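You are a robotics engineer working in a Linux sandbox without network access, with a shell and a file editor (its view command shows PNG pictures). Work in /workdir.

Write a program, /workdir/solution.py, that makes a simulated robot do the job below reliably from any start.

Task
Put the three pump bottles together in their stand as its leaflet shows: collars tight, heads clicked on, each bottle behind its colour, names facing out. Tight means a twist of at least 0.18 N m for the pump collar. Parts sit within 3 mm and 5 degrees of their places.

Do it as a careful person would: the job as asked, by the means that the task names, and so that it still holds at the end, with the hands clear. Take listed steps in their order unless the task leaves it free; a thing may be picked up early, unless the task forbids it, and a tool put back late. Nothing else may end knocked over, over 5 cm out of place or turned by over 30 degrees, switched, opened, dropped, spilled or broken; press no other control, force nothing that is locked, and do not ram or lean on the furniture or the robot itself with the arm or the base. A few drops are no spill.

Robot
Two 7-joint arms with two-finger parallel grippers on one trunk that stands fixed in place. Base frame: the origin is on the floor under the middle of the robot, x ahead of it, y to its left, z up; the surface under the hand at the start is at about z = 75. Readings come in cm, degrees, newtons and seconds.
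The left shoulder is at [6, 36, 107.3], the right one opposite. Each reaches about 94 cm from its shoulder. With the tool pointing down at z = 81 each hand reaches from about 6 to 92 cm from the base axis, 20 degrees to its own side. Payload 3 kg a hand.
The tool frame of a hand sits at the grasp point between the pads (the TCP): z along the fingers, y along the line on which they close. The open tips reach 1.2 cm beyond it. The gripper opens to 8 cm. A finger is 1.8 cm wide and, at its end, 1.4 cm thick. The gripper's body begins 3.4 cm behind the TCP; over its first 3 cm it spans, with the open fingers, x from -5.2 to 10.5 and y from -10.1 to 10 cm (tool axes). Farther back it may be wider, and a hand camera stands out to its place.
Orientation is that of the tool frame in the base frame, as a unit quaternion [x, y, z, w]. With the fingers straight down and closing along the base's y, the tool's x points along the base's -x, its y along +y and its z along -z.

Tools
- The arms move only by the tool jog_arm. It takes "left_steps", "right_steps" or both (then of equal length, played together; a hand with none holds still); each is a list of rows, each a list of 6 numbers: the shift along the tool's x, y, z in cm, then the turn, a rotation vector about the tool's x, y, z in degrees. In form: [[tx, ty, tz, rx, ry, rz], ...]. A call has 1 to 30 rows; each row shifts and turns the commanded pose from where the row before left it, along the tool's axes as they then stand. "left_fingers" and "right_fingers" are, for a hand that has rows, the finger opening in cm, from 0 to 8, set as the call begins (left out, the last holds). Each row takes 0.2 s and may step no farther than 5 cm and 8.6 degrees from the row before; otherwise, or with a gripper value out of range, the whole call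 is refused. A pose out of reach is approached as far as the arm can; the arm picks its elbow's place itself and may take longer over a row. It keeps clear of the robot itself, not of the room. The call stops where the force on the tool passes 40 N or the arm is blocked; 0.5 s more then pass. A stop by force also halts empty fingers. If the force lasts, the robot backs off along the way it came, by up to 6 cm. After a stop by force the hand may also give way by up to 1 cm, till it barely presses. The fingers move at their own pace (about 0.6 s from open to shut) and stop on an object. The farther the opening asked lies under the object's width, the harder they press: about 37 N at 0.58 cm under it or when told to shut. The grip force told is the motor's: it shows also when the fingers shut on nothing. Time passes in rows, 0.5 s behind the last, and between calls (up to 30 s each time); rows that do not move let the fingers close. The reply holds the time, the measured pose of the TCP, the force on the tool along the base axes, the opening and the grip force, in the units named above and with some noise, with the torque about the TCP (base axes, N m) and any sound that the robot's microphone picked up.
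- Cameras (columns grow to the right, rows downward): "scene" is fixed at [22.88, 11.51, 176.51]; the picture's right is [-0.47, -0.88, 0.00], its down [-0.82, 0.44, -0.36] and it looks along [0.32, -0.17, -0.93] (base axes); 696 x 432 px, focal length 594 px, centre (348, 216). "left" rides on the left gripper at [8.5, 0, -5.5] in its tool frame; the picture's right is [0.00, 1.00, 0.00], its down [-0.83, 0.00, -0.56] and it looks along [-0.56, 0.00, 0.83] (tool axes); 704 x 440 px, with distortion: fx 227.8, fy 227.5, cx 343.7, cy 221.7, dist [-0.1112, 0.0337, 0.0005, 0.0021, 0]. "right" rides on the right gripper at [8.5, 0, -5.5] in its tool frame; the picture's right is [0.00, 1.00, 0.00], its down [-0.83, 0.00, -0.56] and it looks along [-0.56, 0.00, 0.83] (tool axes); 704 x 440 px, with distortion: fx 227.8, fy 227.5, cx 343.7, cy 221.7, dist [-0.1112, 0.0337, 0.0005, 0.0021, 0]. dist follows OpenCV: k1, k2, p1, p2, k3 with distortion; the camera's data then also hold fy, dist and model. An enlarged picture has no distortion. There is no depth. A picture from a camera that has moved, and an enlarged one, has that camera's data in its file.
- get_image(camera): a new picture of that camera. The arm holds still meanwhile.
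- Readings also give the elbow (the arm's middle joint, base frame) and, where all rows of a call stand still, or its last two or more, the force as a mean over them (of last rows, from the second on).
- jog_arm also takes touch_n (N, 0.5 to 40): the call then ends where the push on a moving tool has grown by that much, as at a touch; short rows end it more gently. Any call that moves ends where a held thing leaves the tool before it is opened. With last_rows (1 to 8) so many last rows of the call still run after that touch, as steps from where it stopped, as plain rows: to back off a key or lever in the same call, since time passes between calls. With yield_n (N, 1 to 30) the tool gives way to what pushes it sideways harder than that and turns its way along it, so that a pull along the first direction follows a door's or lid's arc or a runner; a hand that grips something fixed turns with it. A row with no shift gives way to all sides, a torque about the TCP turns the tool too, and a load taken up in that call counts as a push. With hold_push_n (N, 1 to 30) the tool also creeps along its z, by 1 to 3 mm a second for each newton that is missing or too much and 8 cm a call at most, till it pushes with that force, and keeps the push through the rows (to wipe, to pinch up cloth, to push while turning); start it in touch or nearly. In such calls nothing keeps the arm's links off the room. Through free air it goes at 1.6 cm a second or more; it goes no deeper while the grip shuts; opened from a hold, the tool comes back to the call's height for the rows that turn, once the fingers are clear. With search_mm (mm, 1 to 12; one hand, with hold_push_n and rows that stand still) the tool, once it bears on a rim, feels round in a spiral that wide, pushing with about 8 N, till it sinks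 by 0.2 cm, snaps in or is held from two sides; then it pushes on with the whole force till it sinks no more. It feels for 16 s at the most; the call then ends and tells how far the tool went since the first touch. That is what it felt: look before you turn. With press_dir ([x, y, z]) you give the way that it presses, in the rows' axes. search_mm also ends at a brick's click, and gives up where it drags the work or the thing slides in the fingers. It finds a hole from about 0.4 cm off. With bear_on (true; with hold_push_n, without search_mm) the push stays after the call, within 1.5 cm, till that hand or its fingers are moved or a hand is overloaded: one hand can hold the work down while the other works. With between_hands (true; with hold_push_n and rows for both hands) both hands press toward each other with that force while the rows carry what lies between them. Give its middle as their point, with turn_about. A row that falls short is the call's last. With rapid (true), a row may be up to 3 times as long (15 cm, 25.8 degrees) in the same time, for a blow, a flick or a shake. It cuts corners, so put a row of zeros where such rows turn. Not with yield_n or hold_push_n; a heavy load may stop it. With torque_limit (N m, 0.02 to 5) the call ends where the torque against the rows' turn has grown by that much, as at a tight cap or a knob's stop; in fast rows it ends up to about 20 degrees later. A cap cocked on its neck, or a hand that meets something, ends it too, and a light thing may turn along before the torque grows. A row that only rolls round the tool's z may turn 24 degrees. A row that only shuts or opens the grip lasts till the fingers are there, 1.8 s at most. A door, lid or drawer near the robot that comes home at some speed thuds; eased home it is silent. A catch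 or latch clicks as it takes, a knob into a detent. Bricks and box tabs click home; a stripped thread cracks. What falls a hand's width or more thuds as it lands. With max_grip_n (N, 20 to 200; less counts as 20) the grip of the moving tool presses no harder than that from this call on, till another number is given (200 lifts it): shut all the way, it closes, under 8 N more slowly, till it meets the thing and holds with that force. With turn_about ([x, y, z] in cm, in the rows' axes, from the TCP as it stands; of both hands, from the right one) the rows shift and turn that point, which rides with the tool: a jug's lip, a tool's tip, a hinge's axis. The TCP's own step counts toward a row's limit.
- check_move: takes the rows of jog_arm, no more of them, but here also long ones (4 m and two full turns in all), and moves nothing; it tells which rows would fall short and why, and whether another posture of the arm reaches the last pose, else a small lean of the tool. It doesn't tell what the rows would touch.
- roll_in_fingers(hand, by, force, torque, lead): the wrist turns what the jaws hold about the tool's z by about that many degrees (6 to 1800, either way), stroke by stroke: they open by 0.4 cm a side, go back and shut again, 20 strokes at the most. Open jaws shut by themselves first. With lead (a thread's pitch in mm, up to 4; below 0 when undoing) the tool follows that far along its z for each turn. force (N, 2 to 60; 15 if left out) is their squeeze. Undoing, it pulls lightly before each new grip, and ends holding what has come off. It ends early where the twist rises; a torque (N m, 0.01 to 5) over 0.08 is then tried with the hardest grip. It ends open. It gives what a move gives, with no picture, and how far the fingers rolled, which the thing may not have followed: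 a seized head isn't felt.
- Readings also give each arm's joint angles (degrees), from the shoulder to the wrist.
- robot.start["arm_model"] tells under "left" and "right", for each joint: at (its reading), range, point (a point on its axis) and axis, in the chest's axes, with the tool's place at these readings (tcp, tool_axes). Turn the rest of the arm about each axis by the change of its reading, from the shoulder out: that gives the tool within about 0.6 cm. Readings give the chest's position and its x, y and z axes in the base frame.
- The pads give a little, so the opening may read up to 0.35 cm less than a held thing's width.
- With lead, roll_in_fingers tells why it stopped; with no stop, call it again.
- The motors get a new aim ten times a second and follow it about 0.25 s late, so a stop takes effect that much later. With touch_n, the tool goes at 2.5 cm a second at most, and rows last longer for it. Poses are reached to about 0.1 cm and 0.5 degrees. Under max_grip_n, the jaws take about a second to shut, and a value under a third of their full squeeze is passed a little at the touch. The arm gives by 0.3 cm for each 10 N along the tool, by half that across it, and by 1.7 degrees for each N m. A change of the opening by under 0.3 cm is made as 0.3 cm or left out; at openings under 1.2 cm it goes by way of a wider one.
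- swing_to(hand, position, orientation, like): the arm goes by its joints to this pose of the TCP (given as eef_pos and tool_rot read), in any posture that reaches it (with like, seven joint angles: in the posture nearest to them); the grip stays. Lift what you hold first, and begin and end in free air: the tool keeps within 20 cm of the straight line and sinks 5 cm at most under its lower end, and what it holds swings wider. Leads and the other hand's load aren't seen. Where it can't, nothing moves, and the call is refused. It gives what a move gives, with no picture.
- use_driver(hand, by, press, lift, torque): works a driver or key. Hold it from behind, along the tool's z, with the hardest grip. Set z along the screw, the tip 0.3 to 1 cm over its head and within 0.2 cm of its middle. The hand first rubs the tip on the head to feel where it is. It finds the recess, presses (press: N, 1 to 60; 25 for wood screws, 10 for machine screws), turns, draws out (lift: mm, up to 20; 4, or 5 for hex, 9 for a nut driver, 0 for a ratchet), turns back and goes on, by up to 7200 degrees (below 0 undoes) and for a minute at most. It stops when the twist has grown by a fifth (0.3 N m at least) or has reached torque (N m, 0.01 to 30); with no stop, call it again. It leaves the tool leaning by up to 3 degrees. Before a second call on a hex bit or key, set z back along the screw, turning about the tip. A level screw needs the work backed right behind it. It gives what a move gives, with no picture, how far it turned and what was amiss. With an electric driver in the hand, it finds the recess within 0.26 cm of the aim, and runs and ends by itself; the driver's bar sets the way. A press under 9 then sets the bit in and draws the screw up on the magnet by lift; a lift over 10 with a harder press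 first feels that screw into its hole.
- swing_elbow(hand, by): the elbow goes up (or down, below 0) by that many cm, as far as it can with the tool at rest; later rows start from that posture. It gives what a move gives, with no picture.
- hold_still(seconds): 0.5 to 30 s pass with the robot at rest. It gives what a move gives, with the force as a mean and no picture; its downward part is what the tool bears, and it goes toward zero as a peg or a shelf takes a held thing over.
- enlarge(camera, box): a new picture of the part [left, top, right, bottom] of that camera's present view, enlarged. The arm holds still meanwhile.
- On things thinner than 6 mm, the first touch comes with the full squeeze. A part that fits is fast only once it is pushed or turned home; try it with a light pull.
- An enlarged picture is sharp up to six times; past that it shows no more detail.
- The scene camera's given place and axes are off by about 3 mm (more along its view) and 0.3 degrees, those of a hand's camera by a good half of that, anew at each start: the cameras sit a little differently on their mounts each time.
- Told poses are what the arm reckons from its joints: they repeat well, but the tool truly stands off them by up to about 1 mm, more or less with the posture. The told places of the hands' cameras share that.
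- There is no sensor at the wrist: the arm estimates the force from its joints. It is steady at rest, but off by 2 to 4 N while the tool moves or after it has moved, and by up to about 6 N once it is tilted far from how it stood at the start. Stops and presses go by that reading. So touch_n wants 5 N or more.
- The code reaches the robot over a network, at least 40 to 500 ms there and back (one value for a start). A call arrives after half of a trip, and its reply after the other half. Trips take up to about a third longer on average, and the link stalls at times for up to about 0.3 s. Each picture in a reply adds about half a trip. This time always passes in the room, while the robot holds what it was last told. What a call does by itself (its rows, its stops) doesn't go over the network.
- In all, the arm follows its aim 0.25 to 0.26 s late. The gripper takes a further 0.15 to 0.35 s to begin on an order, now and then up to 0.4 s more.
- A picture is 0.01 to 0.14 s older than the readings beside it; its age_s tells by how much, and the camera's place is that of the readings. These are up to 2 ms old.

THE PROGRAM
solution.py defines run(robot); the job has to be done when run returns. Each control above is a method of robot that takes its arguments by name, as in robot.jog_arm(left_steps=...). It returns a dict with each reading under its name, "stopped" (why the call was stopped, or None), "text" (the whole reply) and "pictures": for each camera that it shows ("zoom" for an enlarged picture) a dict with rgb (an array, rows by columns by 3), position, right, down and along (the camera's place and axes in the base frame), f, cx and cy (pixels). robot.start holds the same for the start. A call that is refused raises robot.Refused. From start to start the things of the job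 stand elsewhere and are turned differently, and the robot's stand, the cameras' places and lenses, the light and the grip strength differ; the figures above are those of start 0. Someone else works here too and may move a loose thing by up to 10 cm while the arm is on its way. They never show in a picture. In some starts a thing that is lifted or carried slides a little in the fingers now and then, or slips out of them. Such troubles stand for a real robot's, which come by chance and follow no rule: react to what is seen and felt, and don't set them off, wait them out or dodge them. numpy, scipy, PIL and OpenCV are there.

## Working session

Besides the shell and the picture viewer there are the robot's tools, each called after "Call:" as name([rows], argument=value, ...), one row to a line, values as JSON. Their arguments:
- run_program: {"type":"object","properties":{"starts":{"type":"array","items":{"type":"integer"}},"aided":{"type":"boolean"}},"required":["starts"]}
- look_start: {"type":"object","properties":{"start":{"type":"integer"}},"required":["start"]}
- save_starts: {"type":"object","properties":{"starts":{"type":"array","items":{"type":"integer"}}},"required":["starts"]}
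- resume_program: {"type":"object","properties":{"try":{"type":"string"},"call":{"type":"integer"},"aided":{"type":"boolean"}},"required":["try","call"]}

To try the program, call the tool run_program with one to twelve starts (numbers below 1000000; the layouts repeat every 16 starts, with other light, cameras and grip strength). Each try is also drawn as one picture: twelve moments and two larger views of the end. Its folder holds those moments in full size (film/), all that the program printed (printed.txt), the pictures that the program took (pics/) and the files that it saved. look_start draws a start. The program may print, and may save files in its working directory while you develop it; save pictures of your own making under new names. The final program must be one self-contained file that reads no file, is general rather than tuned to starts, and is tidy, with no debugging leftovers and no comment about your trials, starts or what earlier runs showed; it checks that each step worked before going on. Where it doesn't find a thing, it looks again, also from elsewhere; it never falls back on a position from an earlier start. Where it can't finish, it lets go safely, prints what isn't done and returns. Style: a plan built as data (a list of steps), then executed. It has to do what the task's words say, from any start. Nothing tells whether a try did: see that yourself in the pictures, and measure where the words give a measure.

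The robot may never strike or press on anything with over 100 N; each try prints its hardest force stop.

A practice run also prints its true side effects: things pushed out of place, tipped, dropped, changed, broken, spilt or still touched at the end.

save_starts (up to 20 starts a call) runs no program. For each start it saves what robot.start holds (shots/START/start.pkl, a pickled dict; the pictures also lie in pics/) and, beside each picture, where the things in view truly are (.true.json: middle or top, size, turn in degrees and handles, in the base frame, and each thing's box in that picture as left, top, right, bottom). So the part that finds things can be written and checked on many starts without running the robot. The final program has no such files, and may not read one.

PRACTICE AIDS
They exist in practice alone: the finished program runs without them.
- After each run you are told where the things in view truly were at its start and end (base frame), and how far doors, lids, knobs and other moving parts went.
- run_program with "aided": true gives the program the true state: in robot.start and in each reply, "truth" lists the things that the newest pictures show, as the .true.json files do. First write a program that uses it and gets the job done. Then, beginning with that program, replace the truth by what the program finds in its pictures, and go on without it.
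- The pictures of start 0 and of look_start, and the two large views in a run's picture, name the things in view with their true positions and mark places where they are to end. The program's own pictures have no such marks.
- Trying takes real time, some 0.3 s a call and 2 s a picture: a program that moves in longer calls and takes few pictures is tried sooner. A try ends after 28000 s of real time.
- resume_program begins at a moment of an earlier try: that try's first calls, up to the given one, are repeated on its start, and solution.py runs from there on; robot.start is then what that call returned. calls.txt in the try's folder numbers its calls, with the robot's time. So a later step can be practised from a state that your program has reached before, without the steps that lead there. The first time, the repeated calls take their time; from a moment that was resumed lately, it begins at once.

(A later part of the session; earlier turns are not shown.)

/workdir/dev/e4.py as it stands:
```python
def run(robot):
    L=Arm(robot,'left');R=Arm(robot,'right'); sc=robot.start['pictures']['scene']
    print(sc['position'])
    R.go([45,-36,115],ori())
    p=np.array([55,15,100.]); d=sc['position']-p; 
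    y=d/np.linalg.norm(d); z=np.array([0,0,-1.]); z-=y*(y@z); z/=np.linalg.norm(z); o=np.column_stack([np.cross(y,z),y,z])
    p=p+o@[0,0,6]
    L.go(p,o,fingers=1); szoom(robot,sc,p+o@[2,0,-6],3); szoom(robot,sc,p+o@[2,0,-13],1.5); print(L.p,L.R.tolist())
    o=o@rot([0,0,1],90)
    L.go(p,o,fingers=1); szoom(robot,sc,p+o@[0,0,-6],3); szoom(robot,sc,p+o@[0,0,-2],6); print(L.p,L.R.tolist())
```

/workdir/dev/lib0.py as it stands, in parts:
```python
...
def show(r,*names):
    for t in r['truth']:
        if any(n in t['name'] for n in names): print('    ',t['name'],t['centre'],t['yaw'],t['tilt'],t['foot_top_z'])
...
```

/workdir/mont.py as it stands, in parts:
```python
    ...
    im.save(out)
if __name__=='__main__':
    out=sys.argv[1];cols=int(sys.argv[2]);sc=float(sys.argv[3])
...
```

View /workdir/v/a.png

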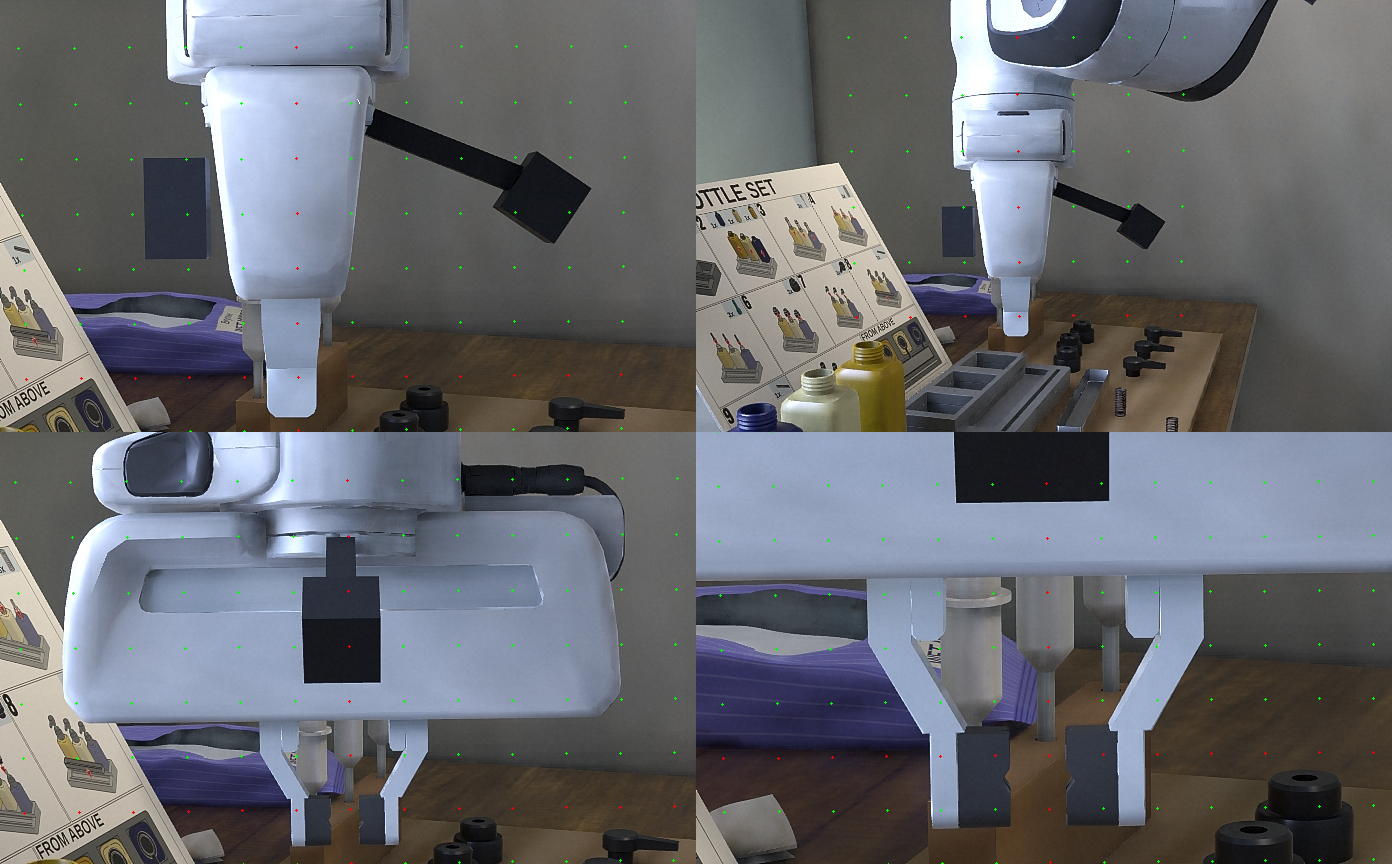

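```bash
cd /workdir; mkdir -p src; cat > src/10_geometry.py <<'E'
import math
from dataclasses import dataclass, field

import cv2
import numpy as np
from scipy.ndimage import map_coordinates
from scipy.spatial import ConvexHull
from scipy.spatial.transform import Rotation

X, Y, Z = np.eye(3)


# ---------------------------------------------------------------- poses

def unit(v):
    v = np.asarray(v, float)
    return v / np.maximum(np.linalg.norm(v, axis=-1, keepdims=True), 1e-12)


def turn(axis, degrees):
    return Rotation.from_rotvec(math.radians(degrees) * unit(axis)).as_matrix()


def wrap(degrees, period=360.0):
    return (degrees + period / 2) % period - period / 2


def angle_between(a, b):
    return math.degrees(math.acos(np.clip(unit(a) @ unit(b), -1, 1)))


class Pose:
    """A place p and an orientation R; poses chain with @."""

    def __init__(self, p=(0, 0, 0), R=None):
        self.p = np.array(p, float)
        self.R = np.eye(3) if R is None else np.array(R, float)

    def __matmul__(self, other):
        return Pose(self.p + self.R @ other.p, self.R @ other.R)

    def __call__(self, points):
        return np.asarray(points, float) @ self.R.T + self.p

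    def inverse(self):
        return Pose(-self.R.T @ self.p, self.R.T)

    def shifted(self, by):
        return Pose(self.p + by, self.R)

    def turned(self, axis, degrees, about=None):
        about = self.p if about is None else about
        Q = turn(axis, degrees)
        return Pose(about + Q @ (self.p - about), Q @ self.R)

    def toward(self, other, share):
        swing = Rotation.from_matrix(self.R.T @ other.R).as_rotvec()
        return Pose(self.p + share * (other.p - self.p), self.R @ Rotation.from_rotvec(share * swing).as_matrix())

    def gap(self, other):
        """Distance in cm and angle in degrees to another pose."""
        cosine = (np.trace(self.R.T @ other.R) - 1) / 2
        return float(np.linalg.norm(other.p - self.p)), math.degrees(math.acos(np.clip(cosine, -1, 1)))

    @property
    def yaw(self):
        return math.degrees(math.atan2(self.R[1, 0] - self.R[0, 1], self.R[0, 0] + self.R[1, 1]))

    @property
    def lean(self):
        return angle_between(self.R[:, 2], Z)


# ---------------------------------------------------------------- shapes

def ring(a, b, r, z, x=0.0, y=0.0):
    """A level rectangle of half sizes a, b with corners rounded by r."""
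    steps = 1 if r == 0 else 10
    points = []
    for quarter, (sx, sy) in enumerate(((1, 1), (-1, 1), (-1, -1), (1, -1))):
        for t in (quarter + np.linspace(0, 1, steps + 1)[:steps + (r > 0)]) * math.pi / 2:
            points.append((x + sx * (a - r) + r * math.cos(t), y + sy * (b - r) + r * math.sin(t), z))
    points = np.array(points)
    return points[np.linalg.norm(points - np.roll(points, 1, 0), axis=1) > 1e-6]


def disc(r, z):
    return ring(r, r, r, z)


def along(corners, spacing):
    """Evenly spaced points on an open polyline, with their directions."""
    lengths = np.linalg.norm(np.diff(corners, axis=0), axis=1)
    ends = np.cumsum(lengths)
    count = max(1, round(ends[-1] / spacing))
    s = (np.arange(count) + 0.5) * ends[-1] / count
    i = np.searchsorted(ends, s)
    directions = (corners[i + 1] - corners[i]) / lengths[i, None]
    return corners[i + 1] - directions * (ends[i] - s)[:, None], directions


class Solid:
    """The convex hull of some rings; those named in `creases` show as edges even inside the outline."""

    def __init__(self, *rings, creases=None):
        self.rings = rings
        self.creases = range(len(rings)) if creases is None else creases
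        self.points = np.vstack(rings)
        self.ring_of = np.concatenate([np.full(len(r), k) for k, r in enumerate(rings)])
        self.planes = np.unique(ConvexHull(self.points).equations.round(6), axis=0)

    def outside(self, points):
        """About how far each point lies outside (below zero: inside)."""
        return (points @ self.planes[:, :3].T + self.planes[:, 3]).max(axis=1)

    def crossing(self, points, directions, grow):
        """Where rays enter and leave the solid, grown by a skin."""
        height = points @ self.planes[:, :3].T + self.planes[:, 3] - grow
        rate = directions @ self.planes[:, :3].T
        t = -height / np.where(np.abs(rate) < 1e-9, 1e-9, rate)
        entering = rate <= -1e-9
        return np.maximum(np.where(entering, t, 0).max(axis=1), 0), np.where(entering, np.inf, t).min(axis=1)


def box(x0, x1, y0, y1, z0, z1, r=0.0, creases=None):
    middle = ((x0 + x1) / 2, (y0 + y1) / 2)
    return Solid(*(ring((x1 - x0) / 2, (y1 - y0) / 2, r, z, *middle) for z in (z0, z1)), creases=creases)


def lathe(*profile, creases=None):
    return Solid(*(disc(r, z) for r, z in profile), creases=creases)


class Shape:
    """Convex solids less convex holes, with printed lines (marks) on them."""

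    def __init__(self, solids, holes=(), marks=()):
        self.solids, self.holes, self.marks = list(solids), list(holes), list(marks)
        self.points = np.vstack([s.points for s in self.solids])
        self.low, self.high = self.points.min(axis=0), self.points.max(axis=0)
        self.middle = (self.low + self.high) / 2
        self.radius = float(np.linalg.norm(self.points - self.middle, axis=1).max())
        self._skin = None

    def hides(self, points, eye):
        """Which points the shape hides from an eye (all in the shape's frame)."""
        directions = unit(eye - points)
        holes = [h.crossing(points, directions, 0.03) for h in self.holes]
        hidden = np.zeros(len(points), bool)
        for solid in self.solids:
            enter, leave = solid.crossing(points, directions, -0.012)
            blocked = leave > enter + 0.01
            for hole_enter, hole_leave in holes:
                blocked &= ~((hole_enter <= enter + 1e-6) & (hole_leave >= leave))
            hidden |= blocked
        return hidden

    def outside(self, points):
        distance = np.min([s.outside(points) for s in self.solids], axis=0)
        for hole in self.holes:
            distance = np.maximum(distance, -hole.outside(points))
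        return distance

    @property
    def skin(self):
        """Points spread over the surface, for clearance tests."""
        if self._skin is None:
            spacing, layers = 0.5 + self.radius / 25, []
            for solid in self.solids:
                for a, b in zip(solid.rings, solid.rings[1:]):
                    count = math.ceil(np.linalg.norm(a - b, axis=1).max() / spacing)
                    for share in np.linspace(0, 1, count + 1):
                        between = a + share * (b - a)
                        layers.append(along(np.vstack([between, between[:1]]), spacing)[0])
                        if len(a) == 4:
                            layers.append(between)
            self._skin = np.vstack(layers)
        return self._skin
E
cat > src/30_vision.py <<'E'


# ---------------------------------------------------------------- pictures and model fitting

class View:
    """An undistorted picture with its camera; `screens` are (shape, pose) pairs that block the sight."""

    def __init__(self, picture, error=None, screens=()):
        self.rgb = np.asarray(picture["rgb"], np.float32)
        u, _, v = np.linalg.svd(np.column_stack([picture[k] for k in ("right", "down", "along")]))
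        self.told = Pose(picture["position"], u @ v)
        self.camera = self.told if error is None else self.told @ error
        self.f = float(picture["f"])
        self.centre = np.array([picture["cx"], picture["cy"]], float) - 0.5
        self.size = np.array(self.rgb.shape[1::-1])
        self.screens = list(screens)
        self._smooth, self._tensor = {}, {}

    def project(self, points):
        local = (np.asarray(points, float) - self.camera.p) @ self.camera.R
        return local[..., :2] / np.maximum(local[..., 2:], 0.5) * self.f + self.centre

    def rays(self, pixels):
        flat = (np.asarray(pixels, float) - self.centre) / self.f
        return unit(np.concatenate([flat, np.ones(flat.shape[:-1] + (1,))], axis=-1)) @ self.camera.R.T

    def on_level(self, pixels, z):
        rays = self.rays(pixels)
        return self.camera.p + rays * ((z - self.camera.p[2]) / np.minimum(rays[..., 2:], -0.05))

    def scale(self, point):
        """Pixels per cm at a point."""
        return self.f / max((point - self.camera.p) @ self.camera.R[:, 2], 1.0)

    def shows(self, points, border=3):
        pixels = self.project(points)
        seen = np.all((pixels >= border) & (pixels <= self.size - 1 - border), axis=-1)
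        seen &= (points - self.camera.p) @ self.camera.R[:, 2] > 1
        for shape, pose in self.screens:
            back = pose.inverse()
            seen &= ~shape.hides(back(points), back(self.camera.p))
        return seen

    def smooth(self, blur):
        if blur not in self._smooth:
            self._smooth[blur] = cv2.GaussianBlur(self.rgb, (0, 0), blur)
        return self._smooth[blur]

    def colours(self, pixels, blur=1.0):
        image, where = self.smooth(blur), np.moveaxis(np.asarray(pixels)[..., ::-1], -1, 0)
        return np.stack([map_coordinates(image[..., c], where, order=1, mode="nearest") for c in range(3)], axis=-1)

    def tensor(self, blur):
        """Per pixel, the three terms that give the squared relative contrast in any direction."""
        if blur not in self._tensor:
            image = self.smooth(blur)
            level = (image.mean(axis=2, keepdims=True) + 25) * 8 / math.hypot(blur, 1)
            gx, gy = (cv2.Sobel(image, cv2.CV_32F, *d) / level for d in ((1, 0), (0, 1)))
            self._tensor[blur] = np.stack([(gx * gx).mean(2), (gx * gy).mean(2), (gy * gy).mean(2)], axis=-1)
        return self._tensor[blur]

    def mask(self, shape, pose):
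        mask = np.zeros(self.size[::-1], np.uint8)
        for solid in shape.solids:
            points = pose(solid.points)
            points = points[(points - self.camera.p) @ self.camera.R[:, 2] > 0.5]
            if len(points) > 2:
                cv2.fillConvexPoly(mask, cv2.convexHull((self.project(points) * 16).round().astype(np.int32)), 1, shift=4)
        return mask


@dataclass
class Edges:
    """Sample points on the edges of a shape that a view should show."""
    local: np.ndarray
    pixels: np.ndarray
    normals: np.ndarray
    outline: np.ndarray


def edges_of(shape, pose, view, spacing=6.0):
    spacing = max(spacing / view.scale(pose(shape.middle)), shape.radius / 90)
    lines = list(shape.marks)
    for solid in shape.solids + shape.holes:
        lines += [np.vstack([solid.rings[k], solid.rings[k][:1]]) for k in solid.creases]
    for solid in shape.solids:
        hull = cv2.convexHull(view.project(pose(solid.points)).astype(np.float32), returnPoints=False)[:, 0]
        chain = []
        for a, b in zip(hull, np.roll(hull, -1)):
            if solid.ring_of[a] != solid.ring_of[b] or solid.ring_of[a] not in solid.creases:
                chain += [b] if chain else [a, b]
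            elif chain:
                lines.append(solid.points[chain])
                chain = []
        if chain:
            lines.append(solid.points[chain])
    local, directions = (np.vstack(part) for part in zip(*(along(line, spacing) for line in lines)))
    keep = view.shows(pose(local)) & ~shape.hides(local, pose.inverse()(view.camera.p))
    local, directions = local[keep], directions[keep]
    pixels = view.project(pose(local))
    tangents = unit(view.project(pose(local + 0.01 * directions)) - pixels)
    normals = tangents[:, ::-1] * (1, -1)
    mask = view.mask(shape, pose)
    ahead, behind = (mask[tuple((pixels + s * normals).round().astype(int).clip(0, view.size - 1).T[::-1])] for s in (2.5, -2.5))
    normals[ahead > behind] *= -1
    return Edges(local, pixels, normals, ahead != behind)


def contrast(view, pixels, normals, blur):
    """How clearly, from 0 to 1, the picture has an edge of the given direction at each pixel."""
    columns, rows = (np.clip(pixels[..., k].round().astype(int), 0, view.size[k] - 1) for k in (0, 1))
    xx, xy, yy = np.moveaxis(view.tensor(blur)[rows, columns], -1, 0)
    nx, ny = normals[..., 0], normals[..., 1]
    across = np.maximum(xx * nx * nx + 2 * xy * nx * ny + yy * ny * ny, 0)
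    strength = np.maximum(np.sqrt(across) - 1.5 * np.sqrt(np.maximum(xx + yy - across, 0)), 0)
    return strength / (strength + 0.04)


def edge_scores(shape, pose, poses, views, blur):
    """The edge support of many poses near one pose."""
    rotations, places = np.array([q.R for q in poses]), np.array([q.p for q in poses])
    total, weight = np.zeros(len(poses)), 1e-6
    for view in views:
        edges = edges_of(shape, pose, view, spacing=3.0 * blur)
        every = max(1, len(edges.local) // 250)
        weights = np.where(edges.outline[::every], 1.0, 0.6)
        pixels = view.project(edges.local[::every] @ rotations.transpose(0, 2, 1) + places[:, None])
        total += contrast(view, pixels, edges.normals[::every], blur) @ weights
        weight += weights.sum()
    return total / weight


def find_edges(view, edges, reach):
    """Along each normal, the offset in pixels of the most likely edge, and its clarity."""
    blur = 1.0 if reach < 7 else 2.0
    steps = np.arange(-math.ceil(reach) - 2, math.ceil(reach) + 3.0)
    tangents = edges.normals[:, ::-1] * (1, -1)
    line = edges.pixels[:, None] + steps[:, None] * edges.normals[:, None]
    profile = np.mean([view.colours(line + s * tangents[:, None], blur) for s in (-1.5, 0, 1.5)], axis=0)
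    slope = np.sqrt(((profile[:, 2:] - profile[:, :-2]) ** 2).mean(axis=2)) / 2
    left, middle, right = slope[:, :-2], slope[:, 1:-1], slope[:, 2:]
    peaks = np.where((middle >= left) & (middle > right), middle, 0)
    best = (peaks * np.exp(-(steps[2:-2] / reach) ** 2)).argmax(axis=1)
    a, b, c, peak = (part[np.arange(len(best)), best] for part in (left, middle, right, peaks))
    offsets = steps[2:-2][best] + np.clip(0.5 * (a - c) / np.minimum(a - 2 * b + c, -1e-6), -0.5, 0.5)
    strength = np.maximum(peak * math.hypot(blur, 1) - 0.8, 0) / (profile.mean(axis=(1, 2)) + 25)
    return offsets, strength / (strength + 0.04)


def twisted(pose, twist, frame):
    """The pose shifted (cm) and turned (degrees) along the axes of a frame, about its origin."""
    return frame @ Pose(twist[:3], Rotation.from_rotvec(np.radians(twist[3:])).as_matrix()) @ frame.inverse() @ pose


def edge_slopes(view, points, normals, frame):
    """Pixels that edge points move along their normals for each cm and degree of a twist."""
    local = (points - view.camera.p) @ view.camera.R
    depth = local[:, 2:]
    pull = np.hstack([normals, -(normals * local[:, :2]).sum(axis=1, keepdims=True) / depth]) * view.f / depth
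    pull = pull @ view.camera.R.T
    return np.hstack([pull @ frame.R, np.radians(np.cross(points - frame.p, pull)) @ frame.R])


def refine(shape, pose, views, spread, frame=None, reaches=(8, 5, 3, 2.5, 2.5)):
    """Fit a pose to the edges in views; `spread` tells how far it may be off in the six ways of `frame`."""
    frame = frame or Pose(pose(shape.middle))
    stiffness = np.diag(1 / np.maximum(spread, 1e-4) ** 2)
    start, twist = pose, np.zeros(6)
    for reach in reaches:
        slopes, offsets, clarity = [], [], []
        for view in views:
            edges = edges_of(shape, pose, view)
            if len(edges.local):
                offset, clear = find_edges(view, edges, reach)
                slopes.append(edge_slopes(view, pose(edges.local), edges.normals, frame))
                offsets.append(offset)
                clarity.append(clear)
        if not slopes:
            break
        slopes, offsets, clarity = np.vstack(slopes), np.concatenate(offsets), np.concatenate(clarity)
        step = np.zeros(6)
        for _ in range(4):
            weights = 0.2 * clarity / (1 + ((offsets - slopes @ step) / (0.35 * reach)) ** 2)
            weighted = slopes.T * weights
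            step = np.linalg.solve(weighted @ slopes + stiffness, weighted @ offsets - stiffness @ twist)
        twist += step
        pose = twisted(start, twist, frame)
    return pose


def support(shape, pose, views):
    """The share of a shape's edges (of its outline, mostly) that the views bear out."""
    total, weight = 0.0, 1e-6
    for view in views:
        edges = edges_of(shape, pose, view)
        if len(edges.local):
            slack = max(1.0, 0.03 * view.scale(pose(shape.middle)))
            clear = np.max([contrast(view, edges.pixels + s * slack * edges.normals, edges.normals, 1.0)
                            for s in (-1, -0.5, 0, 0.5, 1)], axis=0)
            weights = np.where(edges.outline, 1.0, 0.4)
            total += np.clip(clear / 0.5, 0, 1) @ weights
            weight += weights.sum()
    return total / weight
E
cat > dev/tools.py <<'E'
import json,glob,os,sys
import numpy as np, cv2
np.set_printoptions(precision=3, suppress=True, linewidth=170)
def load_src(upto=99):
    g={'__name__':'sol'}
    import types; m=types.ModuleType('sol'); sys.modules['sol']=m
    src=''.join(open(f).read() for f in sorted(glob.glob('/workdir/src/*.py')) if int(os.path.basename(f)[:2])<=upto)
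    open('/tmp/sol_cat.py','w').write(src)
    exec(compile(src,'/tmp/sol_cat.py','exec'),m.__dict__); return m
def pic(path):
    d=json.load(open(path[:-4]+'.json')); d['rgb']=cv2.imread(path)[...,::-1].copy(); return d
def draw(S,view,items,gain=1.0,up=1):
    im=np.clip(view.rgb[...,::-1]*gain,0,255).astype(np.uint8).copy()
    if up!=1: im=cv2.resize(im,None,fx=up,fy=up,interpolation=cv2.INTER_CUBIC)
    for shape,pose in items:
        e=S.edges_of(shape,pose,view)
        for p,o in zip(e.pixels,e.outline):
            cv2.circle(im,tuple((((p+.5)*up-.5)*16).round().astype(int)),14,(0,0,255) if o else (0,255,0),-1,cv2.LINE_AA,4)
    return im
def sheet(ims,out,cols=2,scale=1):
    h=max(i.shape[0] for i in ims);w=max(i.shape[1] for i in ims);rows=-(-len(ims)//cols)
    s=np.zeros((h*rows,w*cols,3),np.uint8)
    for k,i in enumerate(ims): s[k//cols*h:k//cols*h+i.shape[0],k%cols*w:k%cols*w+i.shape[1]]=i
    if scale!=1: s=cv2.resize(s,None,fx=scale,fy=scale,interpolation=cv2.INTER_AREA)
    cv2.imwrite(out,s)
E
python3 - <<'E'
import pickle,numpy as np,json
from scipy.spatial.transform import Rotation as Rot
np.set_printoptions(precision=3, suppress=True, linewidth=170)
for s in (0,1,2,5,9,14):
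    d=pickle.load(open(f'/workdir/shots/{s}/start.pkl','rb'))
    for side in ('left','right'):
        c=d['pictures'][side];R=Rot.from_quat(d[side+'_tool_rot']).as_matrix();p=np.array(d[side+'_eef_pos'])
        print(s,side,R.T@(c['position']-p),R.T@c['along'],R.T@c['right'],c['f'],c['cx'],c['cy'],c['rgb'].shape,c.get('dist'))
    print(d['pictures']['scene']['rgb'].shape)
for k in (56,58,60): print(json.load(open(f'/workdir/runs/005_start0/pics/0{k}_zoom.json')))
E
```

```text
0 left [ 8.44  -0.077 -5.48 ] [-0.561  0.003  0.828] [ 0.003  1.    -0.002] 227.8 343.7 221.7 (440, 704, 3) [-0.111  0.034  0.001  0.002  0.   ]
0 right [ 8.441  0.06  -5.373] [-0.562  0.001  0.827] [ 0.001  1.    -0.001] 227.8 343.7 221.7 (440, 704, 3) [-0.111  0.034  0.001  0.002  0.   ]
(432, 696, 3)
1 left [ 8.45 -0.04 -5.48] [-0.564 -0.001  0.826] [-0.002  1.     0.   ] 227.8 343.7 221.7 (440, 704, 3) [-0.111  0.034  0.001  0.002  0.   ]
1 right [ 8.389  0.064 -5.327] [-0.564 -0.001  0.826] [-0.     1.     0.001] 227.8 343.7 221.7 (440, 704, 3) [-0.111  0.034  0.001  0.002  0.   ]
(432, 696, 3)
2 left [ 8.46 -0.1  -5.47] [-0.563  0.001  0.827] [ 0.     1.    -0.001] 227.8 343.7 221.7 (440, 704, 3) [-0.111  0.034  0.001  0.002  0.   ]
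2 right [ 8.409  0.007 -5.347] [-0.562 -0.001  0.827] [0.    1.    0.001] 227.8 343.7 221.7 (440, 704, 3) [-0.111  0.034  0.001  0.002  0.   ]
(432, 696, 3)
5 left [ 8.59 -0.04 -5.46] [-0.562  0.002  0.827] [ 0.001  1.    -0.001] 227.8 343.7 221.7 (440, 704, 3) [-0.111  0.034  0.001  0.002  0.   ]
5 right [ 8.51 -0.07 -5.39] [-0.562  0.001  0.827] [ 0.001  1.    -0.001] 227.8 343.7 221.7 (440, 704, 3) [-0.111  0.034  0.001  0.002  0.   ]
(432, 696, 3)
9 left [ 8.44 -0.01 -5.46] [-0.563 -0.     0.827] [0.001 1.    0.001] 227.8 343.7 221.7 (440, 704, 3) [-0.111  0.034  0.001  0.002  0.   ]
9 right [ 8.501  0.097 -5.343] [-0.563 -0.001  0.826] [-0.     1.     0.001] 227.8 343.7 221.7 (440, 704, 3) [-0.111  0.034  0.001  0.002  0.   ]
(432, 696, 3)
14 left [ 8.59  0.02 -5.47] [-0.562  0.001  0.827] [ 0.001  1.    -0.   ] 227.8 343.7 221.7 (440, 704, 3) [-0.111  0.034  0.001  0.002  0.   ]
14 right [ 8.56 -0.06 -5.4 ] [-0.561  0.001  0.828] [ 0.     1.    -0.001] 227.8 343.7 221.7 (440, 704, 3) [-0.111  0.034  0.001  0.002  0.   ]
(432, 696, 3)
{'position': [49.57, -9.05, 100.33], 'right': [-0.0033, 1.0, 0.001], 'down': [0.8271, 0.0022, 0.562], 'along': [0.562, 0.0027, -0.8271], 'f': 1091.0, 'cx': 654.3, 'cy': 224.6, 'age_s': 0.042}
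{'position': [49.57, -9.03, 100.32], 'right': [-0.002, 1.0, 0.001], 'down': [0.8271, 0.0012, 0.5621], 'along': [0.5621, 0.0019, -0.8271], 'f': 1100.4, 'cx': 44.3, 'cy': 224.4, 'age_s': 0.056}
{'position': [49.57, -9.02, 100.33], 'right': [-0.0012, 1.0, 0.001], 'down': [0.827, 0.0005, 0.5621], 'along': [0.5621, 0.0014, -0.827], 'f': 496.8, 'cx': 351.8, 'cy': -83.9, 'age_s': 0.026}
```

```bash
cd /workdir; cat > dev/dimfit.py <<'E'
from tools import *
from scipy.spatial import cKDTree
from scipy.optimize import least_squares
S=load_src(30)
def T(v): return S.Pose(v[:3],S.Rotation.from_rotvec(np.radians(v[3:6])).as_matrix())
def dimfit(build,p0,sig,views,reaches=(8,5,3,2.5)):
    """build(dict)-> list of (view, shape, pose), sets view.camera"""
    names=list(sig); x=np.array([p0[n] for n in names],float); x0=x.copy(); sg=np.array([sig[n] for n in names])
    def D(x): return {**p0,**dict(zip(names,x))}
    for reach in reaches:
        obs=[]
        for v,sh,po in build(D(x)):
            e=S.edges_of(sh,po,v)
            if len(e.local)==0: obs.append(None); continue
            o,c=S.find_edges(v,e,reach); k=c>.15
            obs.append(((e.pixels+o[:,None]*e.normals)[k],e.normals[k],c[k],e.pixels[k]))
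        def res(x):
            out=[]
            for (v,sh,po),ob in zip(build(D(x)),obs):
                if ob is None: continue
                q,n,c,p=ob
                e=S.edges_of(sh,po,v,spacing=5)
                f=lambda P,N:np.hstack([P,6*(N[:,:1]**2-N[:,1:]**2),12*N[:,:1]*N[:,1:]])
                d,i=cKDTree(f(e.pixels,e.normals)).query(f(p,n))
                out.append(np.where(d<8,((q-e.pixels[i])*e.normals[i]).sum(1)*np.sign((n*e.normals[i]).sum(1)),np.nan))
            return np.concatenate(out)
        c=np.concatenate([o[2] for o in obs if o is not None])
        r=res(x); J=np.column_stack([(res(x+h)-r)/h.max() for h in np.eye(len(x))*np.minimum(sg/10,.01)])
        ok=np.isfinite(r)&np.isfinite(J).all(1)&(np.abs(J).max(1)<400); r=r[ok];J=J[ok];c=c[ok]; st=np.zeros(len(x))
        for _ in range(8):
            w=.2*c/(1+((r+J@st)/(.3*reach))**2); H=(J.T*w)@J+np.diag(1/sg**2)
            st=np.linalg.solve(H,-(J.T*w)@r-(x-x0)/sg**2)
        x=x+st
        print('reach',reach,'n',len(r),'median',np.median(np.abs(r+J@st)).round(3))
    sd=np.sqrt(np.diag(np.linalg.inv(H)))
    print(' '.join(f'{n}={a:.3f}({b:.3f})' for n,a,b in zip(names,x,sd)))
    return D(x)
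E
cat > dev/fit_stand.py <<'E'
from dimfit import *
views=[S.View(pic(f'../runs/005_start0/pics/0{k}_zoom.png')) for k in (43,46,50,53,56,57,58,59)]
def stand(d):
    top=S.box(d['xs'],d['xb'],-d['W'],d['W'],d['zl']-.01,d['zt'],creases=[1])
    base=S.box(d['xf'],d['xb'],-d['W'],d['W'],0,d['zl'],r=.8,creases=[0,1])
    holes=[S.box(-d['a'],d['a'],y-d['a'],y+d['a'],.8,d['zt'],creases=[1]) for y in (-d['P'],0,d['P'])]
    holes+=[S.box(d['r0'],d['r1'],-d['rl'],d['rl'],1.2,d['zl'],creases=[1]),S.box(d['s0'],d['s1'],-d['sl'],d['sl'],.8,d['zl'],creases=[1])]
    return S.Shape([top,base],holes)
p0=dict(xs=-3.25,xb=3.55,W=11.4,zl=2.0,zt=3.2,xf=-8.9,a=2.74,P=7.5,r0=-6.7,r1=-3.7,rl=9.68,s0=-8.0,s1=-7.45,sl=10.15,x=63.8,y=-8.9,z=76.2,yaw=0,c0=0,c1=0,c2=0,c3=0,c4=0,c5=0)
sig={k:.3 for k in p0}; sig['P']=.001; sig['z']=.3
def build(d):
    sh=stand(d);po=T([d['x'],d['y'],d['z'],0,0,d['yaw']]);E=T([d[f'c{k}'] for k in range(6)])
    for v in views: v.camera=v.told@E
    return [(v,sh,po) for v in views]
d=dimfit(build,p0,sig,views,(10,8,5,3,2.5,2.5))
sheet([draw(S,v,[(sh,po)],1.4) for v,sh,po in build(d)][2:6],'../v/a.png')
E
cd dev; time python3 fit_stand.py
```

```text
reach 10 n 5854 median 0.439
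reach 8 n 5823 median 0.401
reach 5 n 5804 median 0.333
reach 3 n 5695 median 0.299
reach 2.5 n 5685 median 0.295
reach 2.5 n 5687 median 0.294
xs=-3.302(0.006) xb=3.544(0.009) W=11.519(0.009) zl=2.268(0.036) zt=3.393(0.037) xf=-9.006(0.008) a=2.727(0.004) P=7.500(0.001) r0=-6.797(0.008) r1=-3.770(0.008) rl=9.704(0.011) s0=-8.043(0.008) s1=-7.550(0.008) sl=10.168(0.022) x=63.758(0.009) y=-8.994(0.007) z=75.942(0.044) yaw=0.074(0.083) c0=-0.040(0.028) c1=0.029(0.038) c2=-0.123(0.018) c3=0.273(0.071) c4=-0.148(0.066) c5=0.001(0.070)
real	0m8.730s
user	0m8.491s
sys	0m0.940s
```

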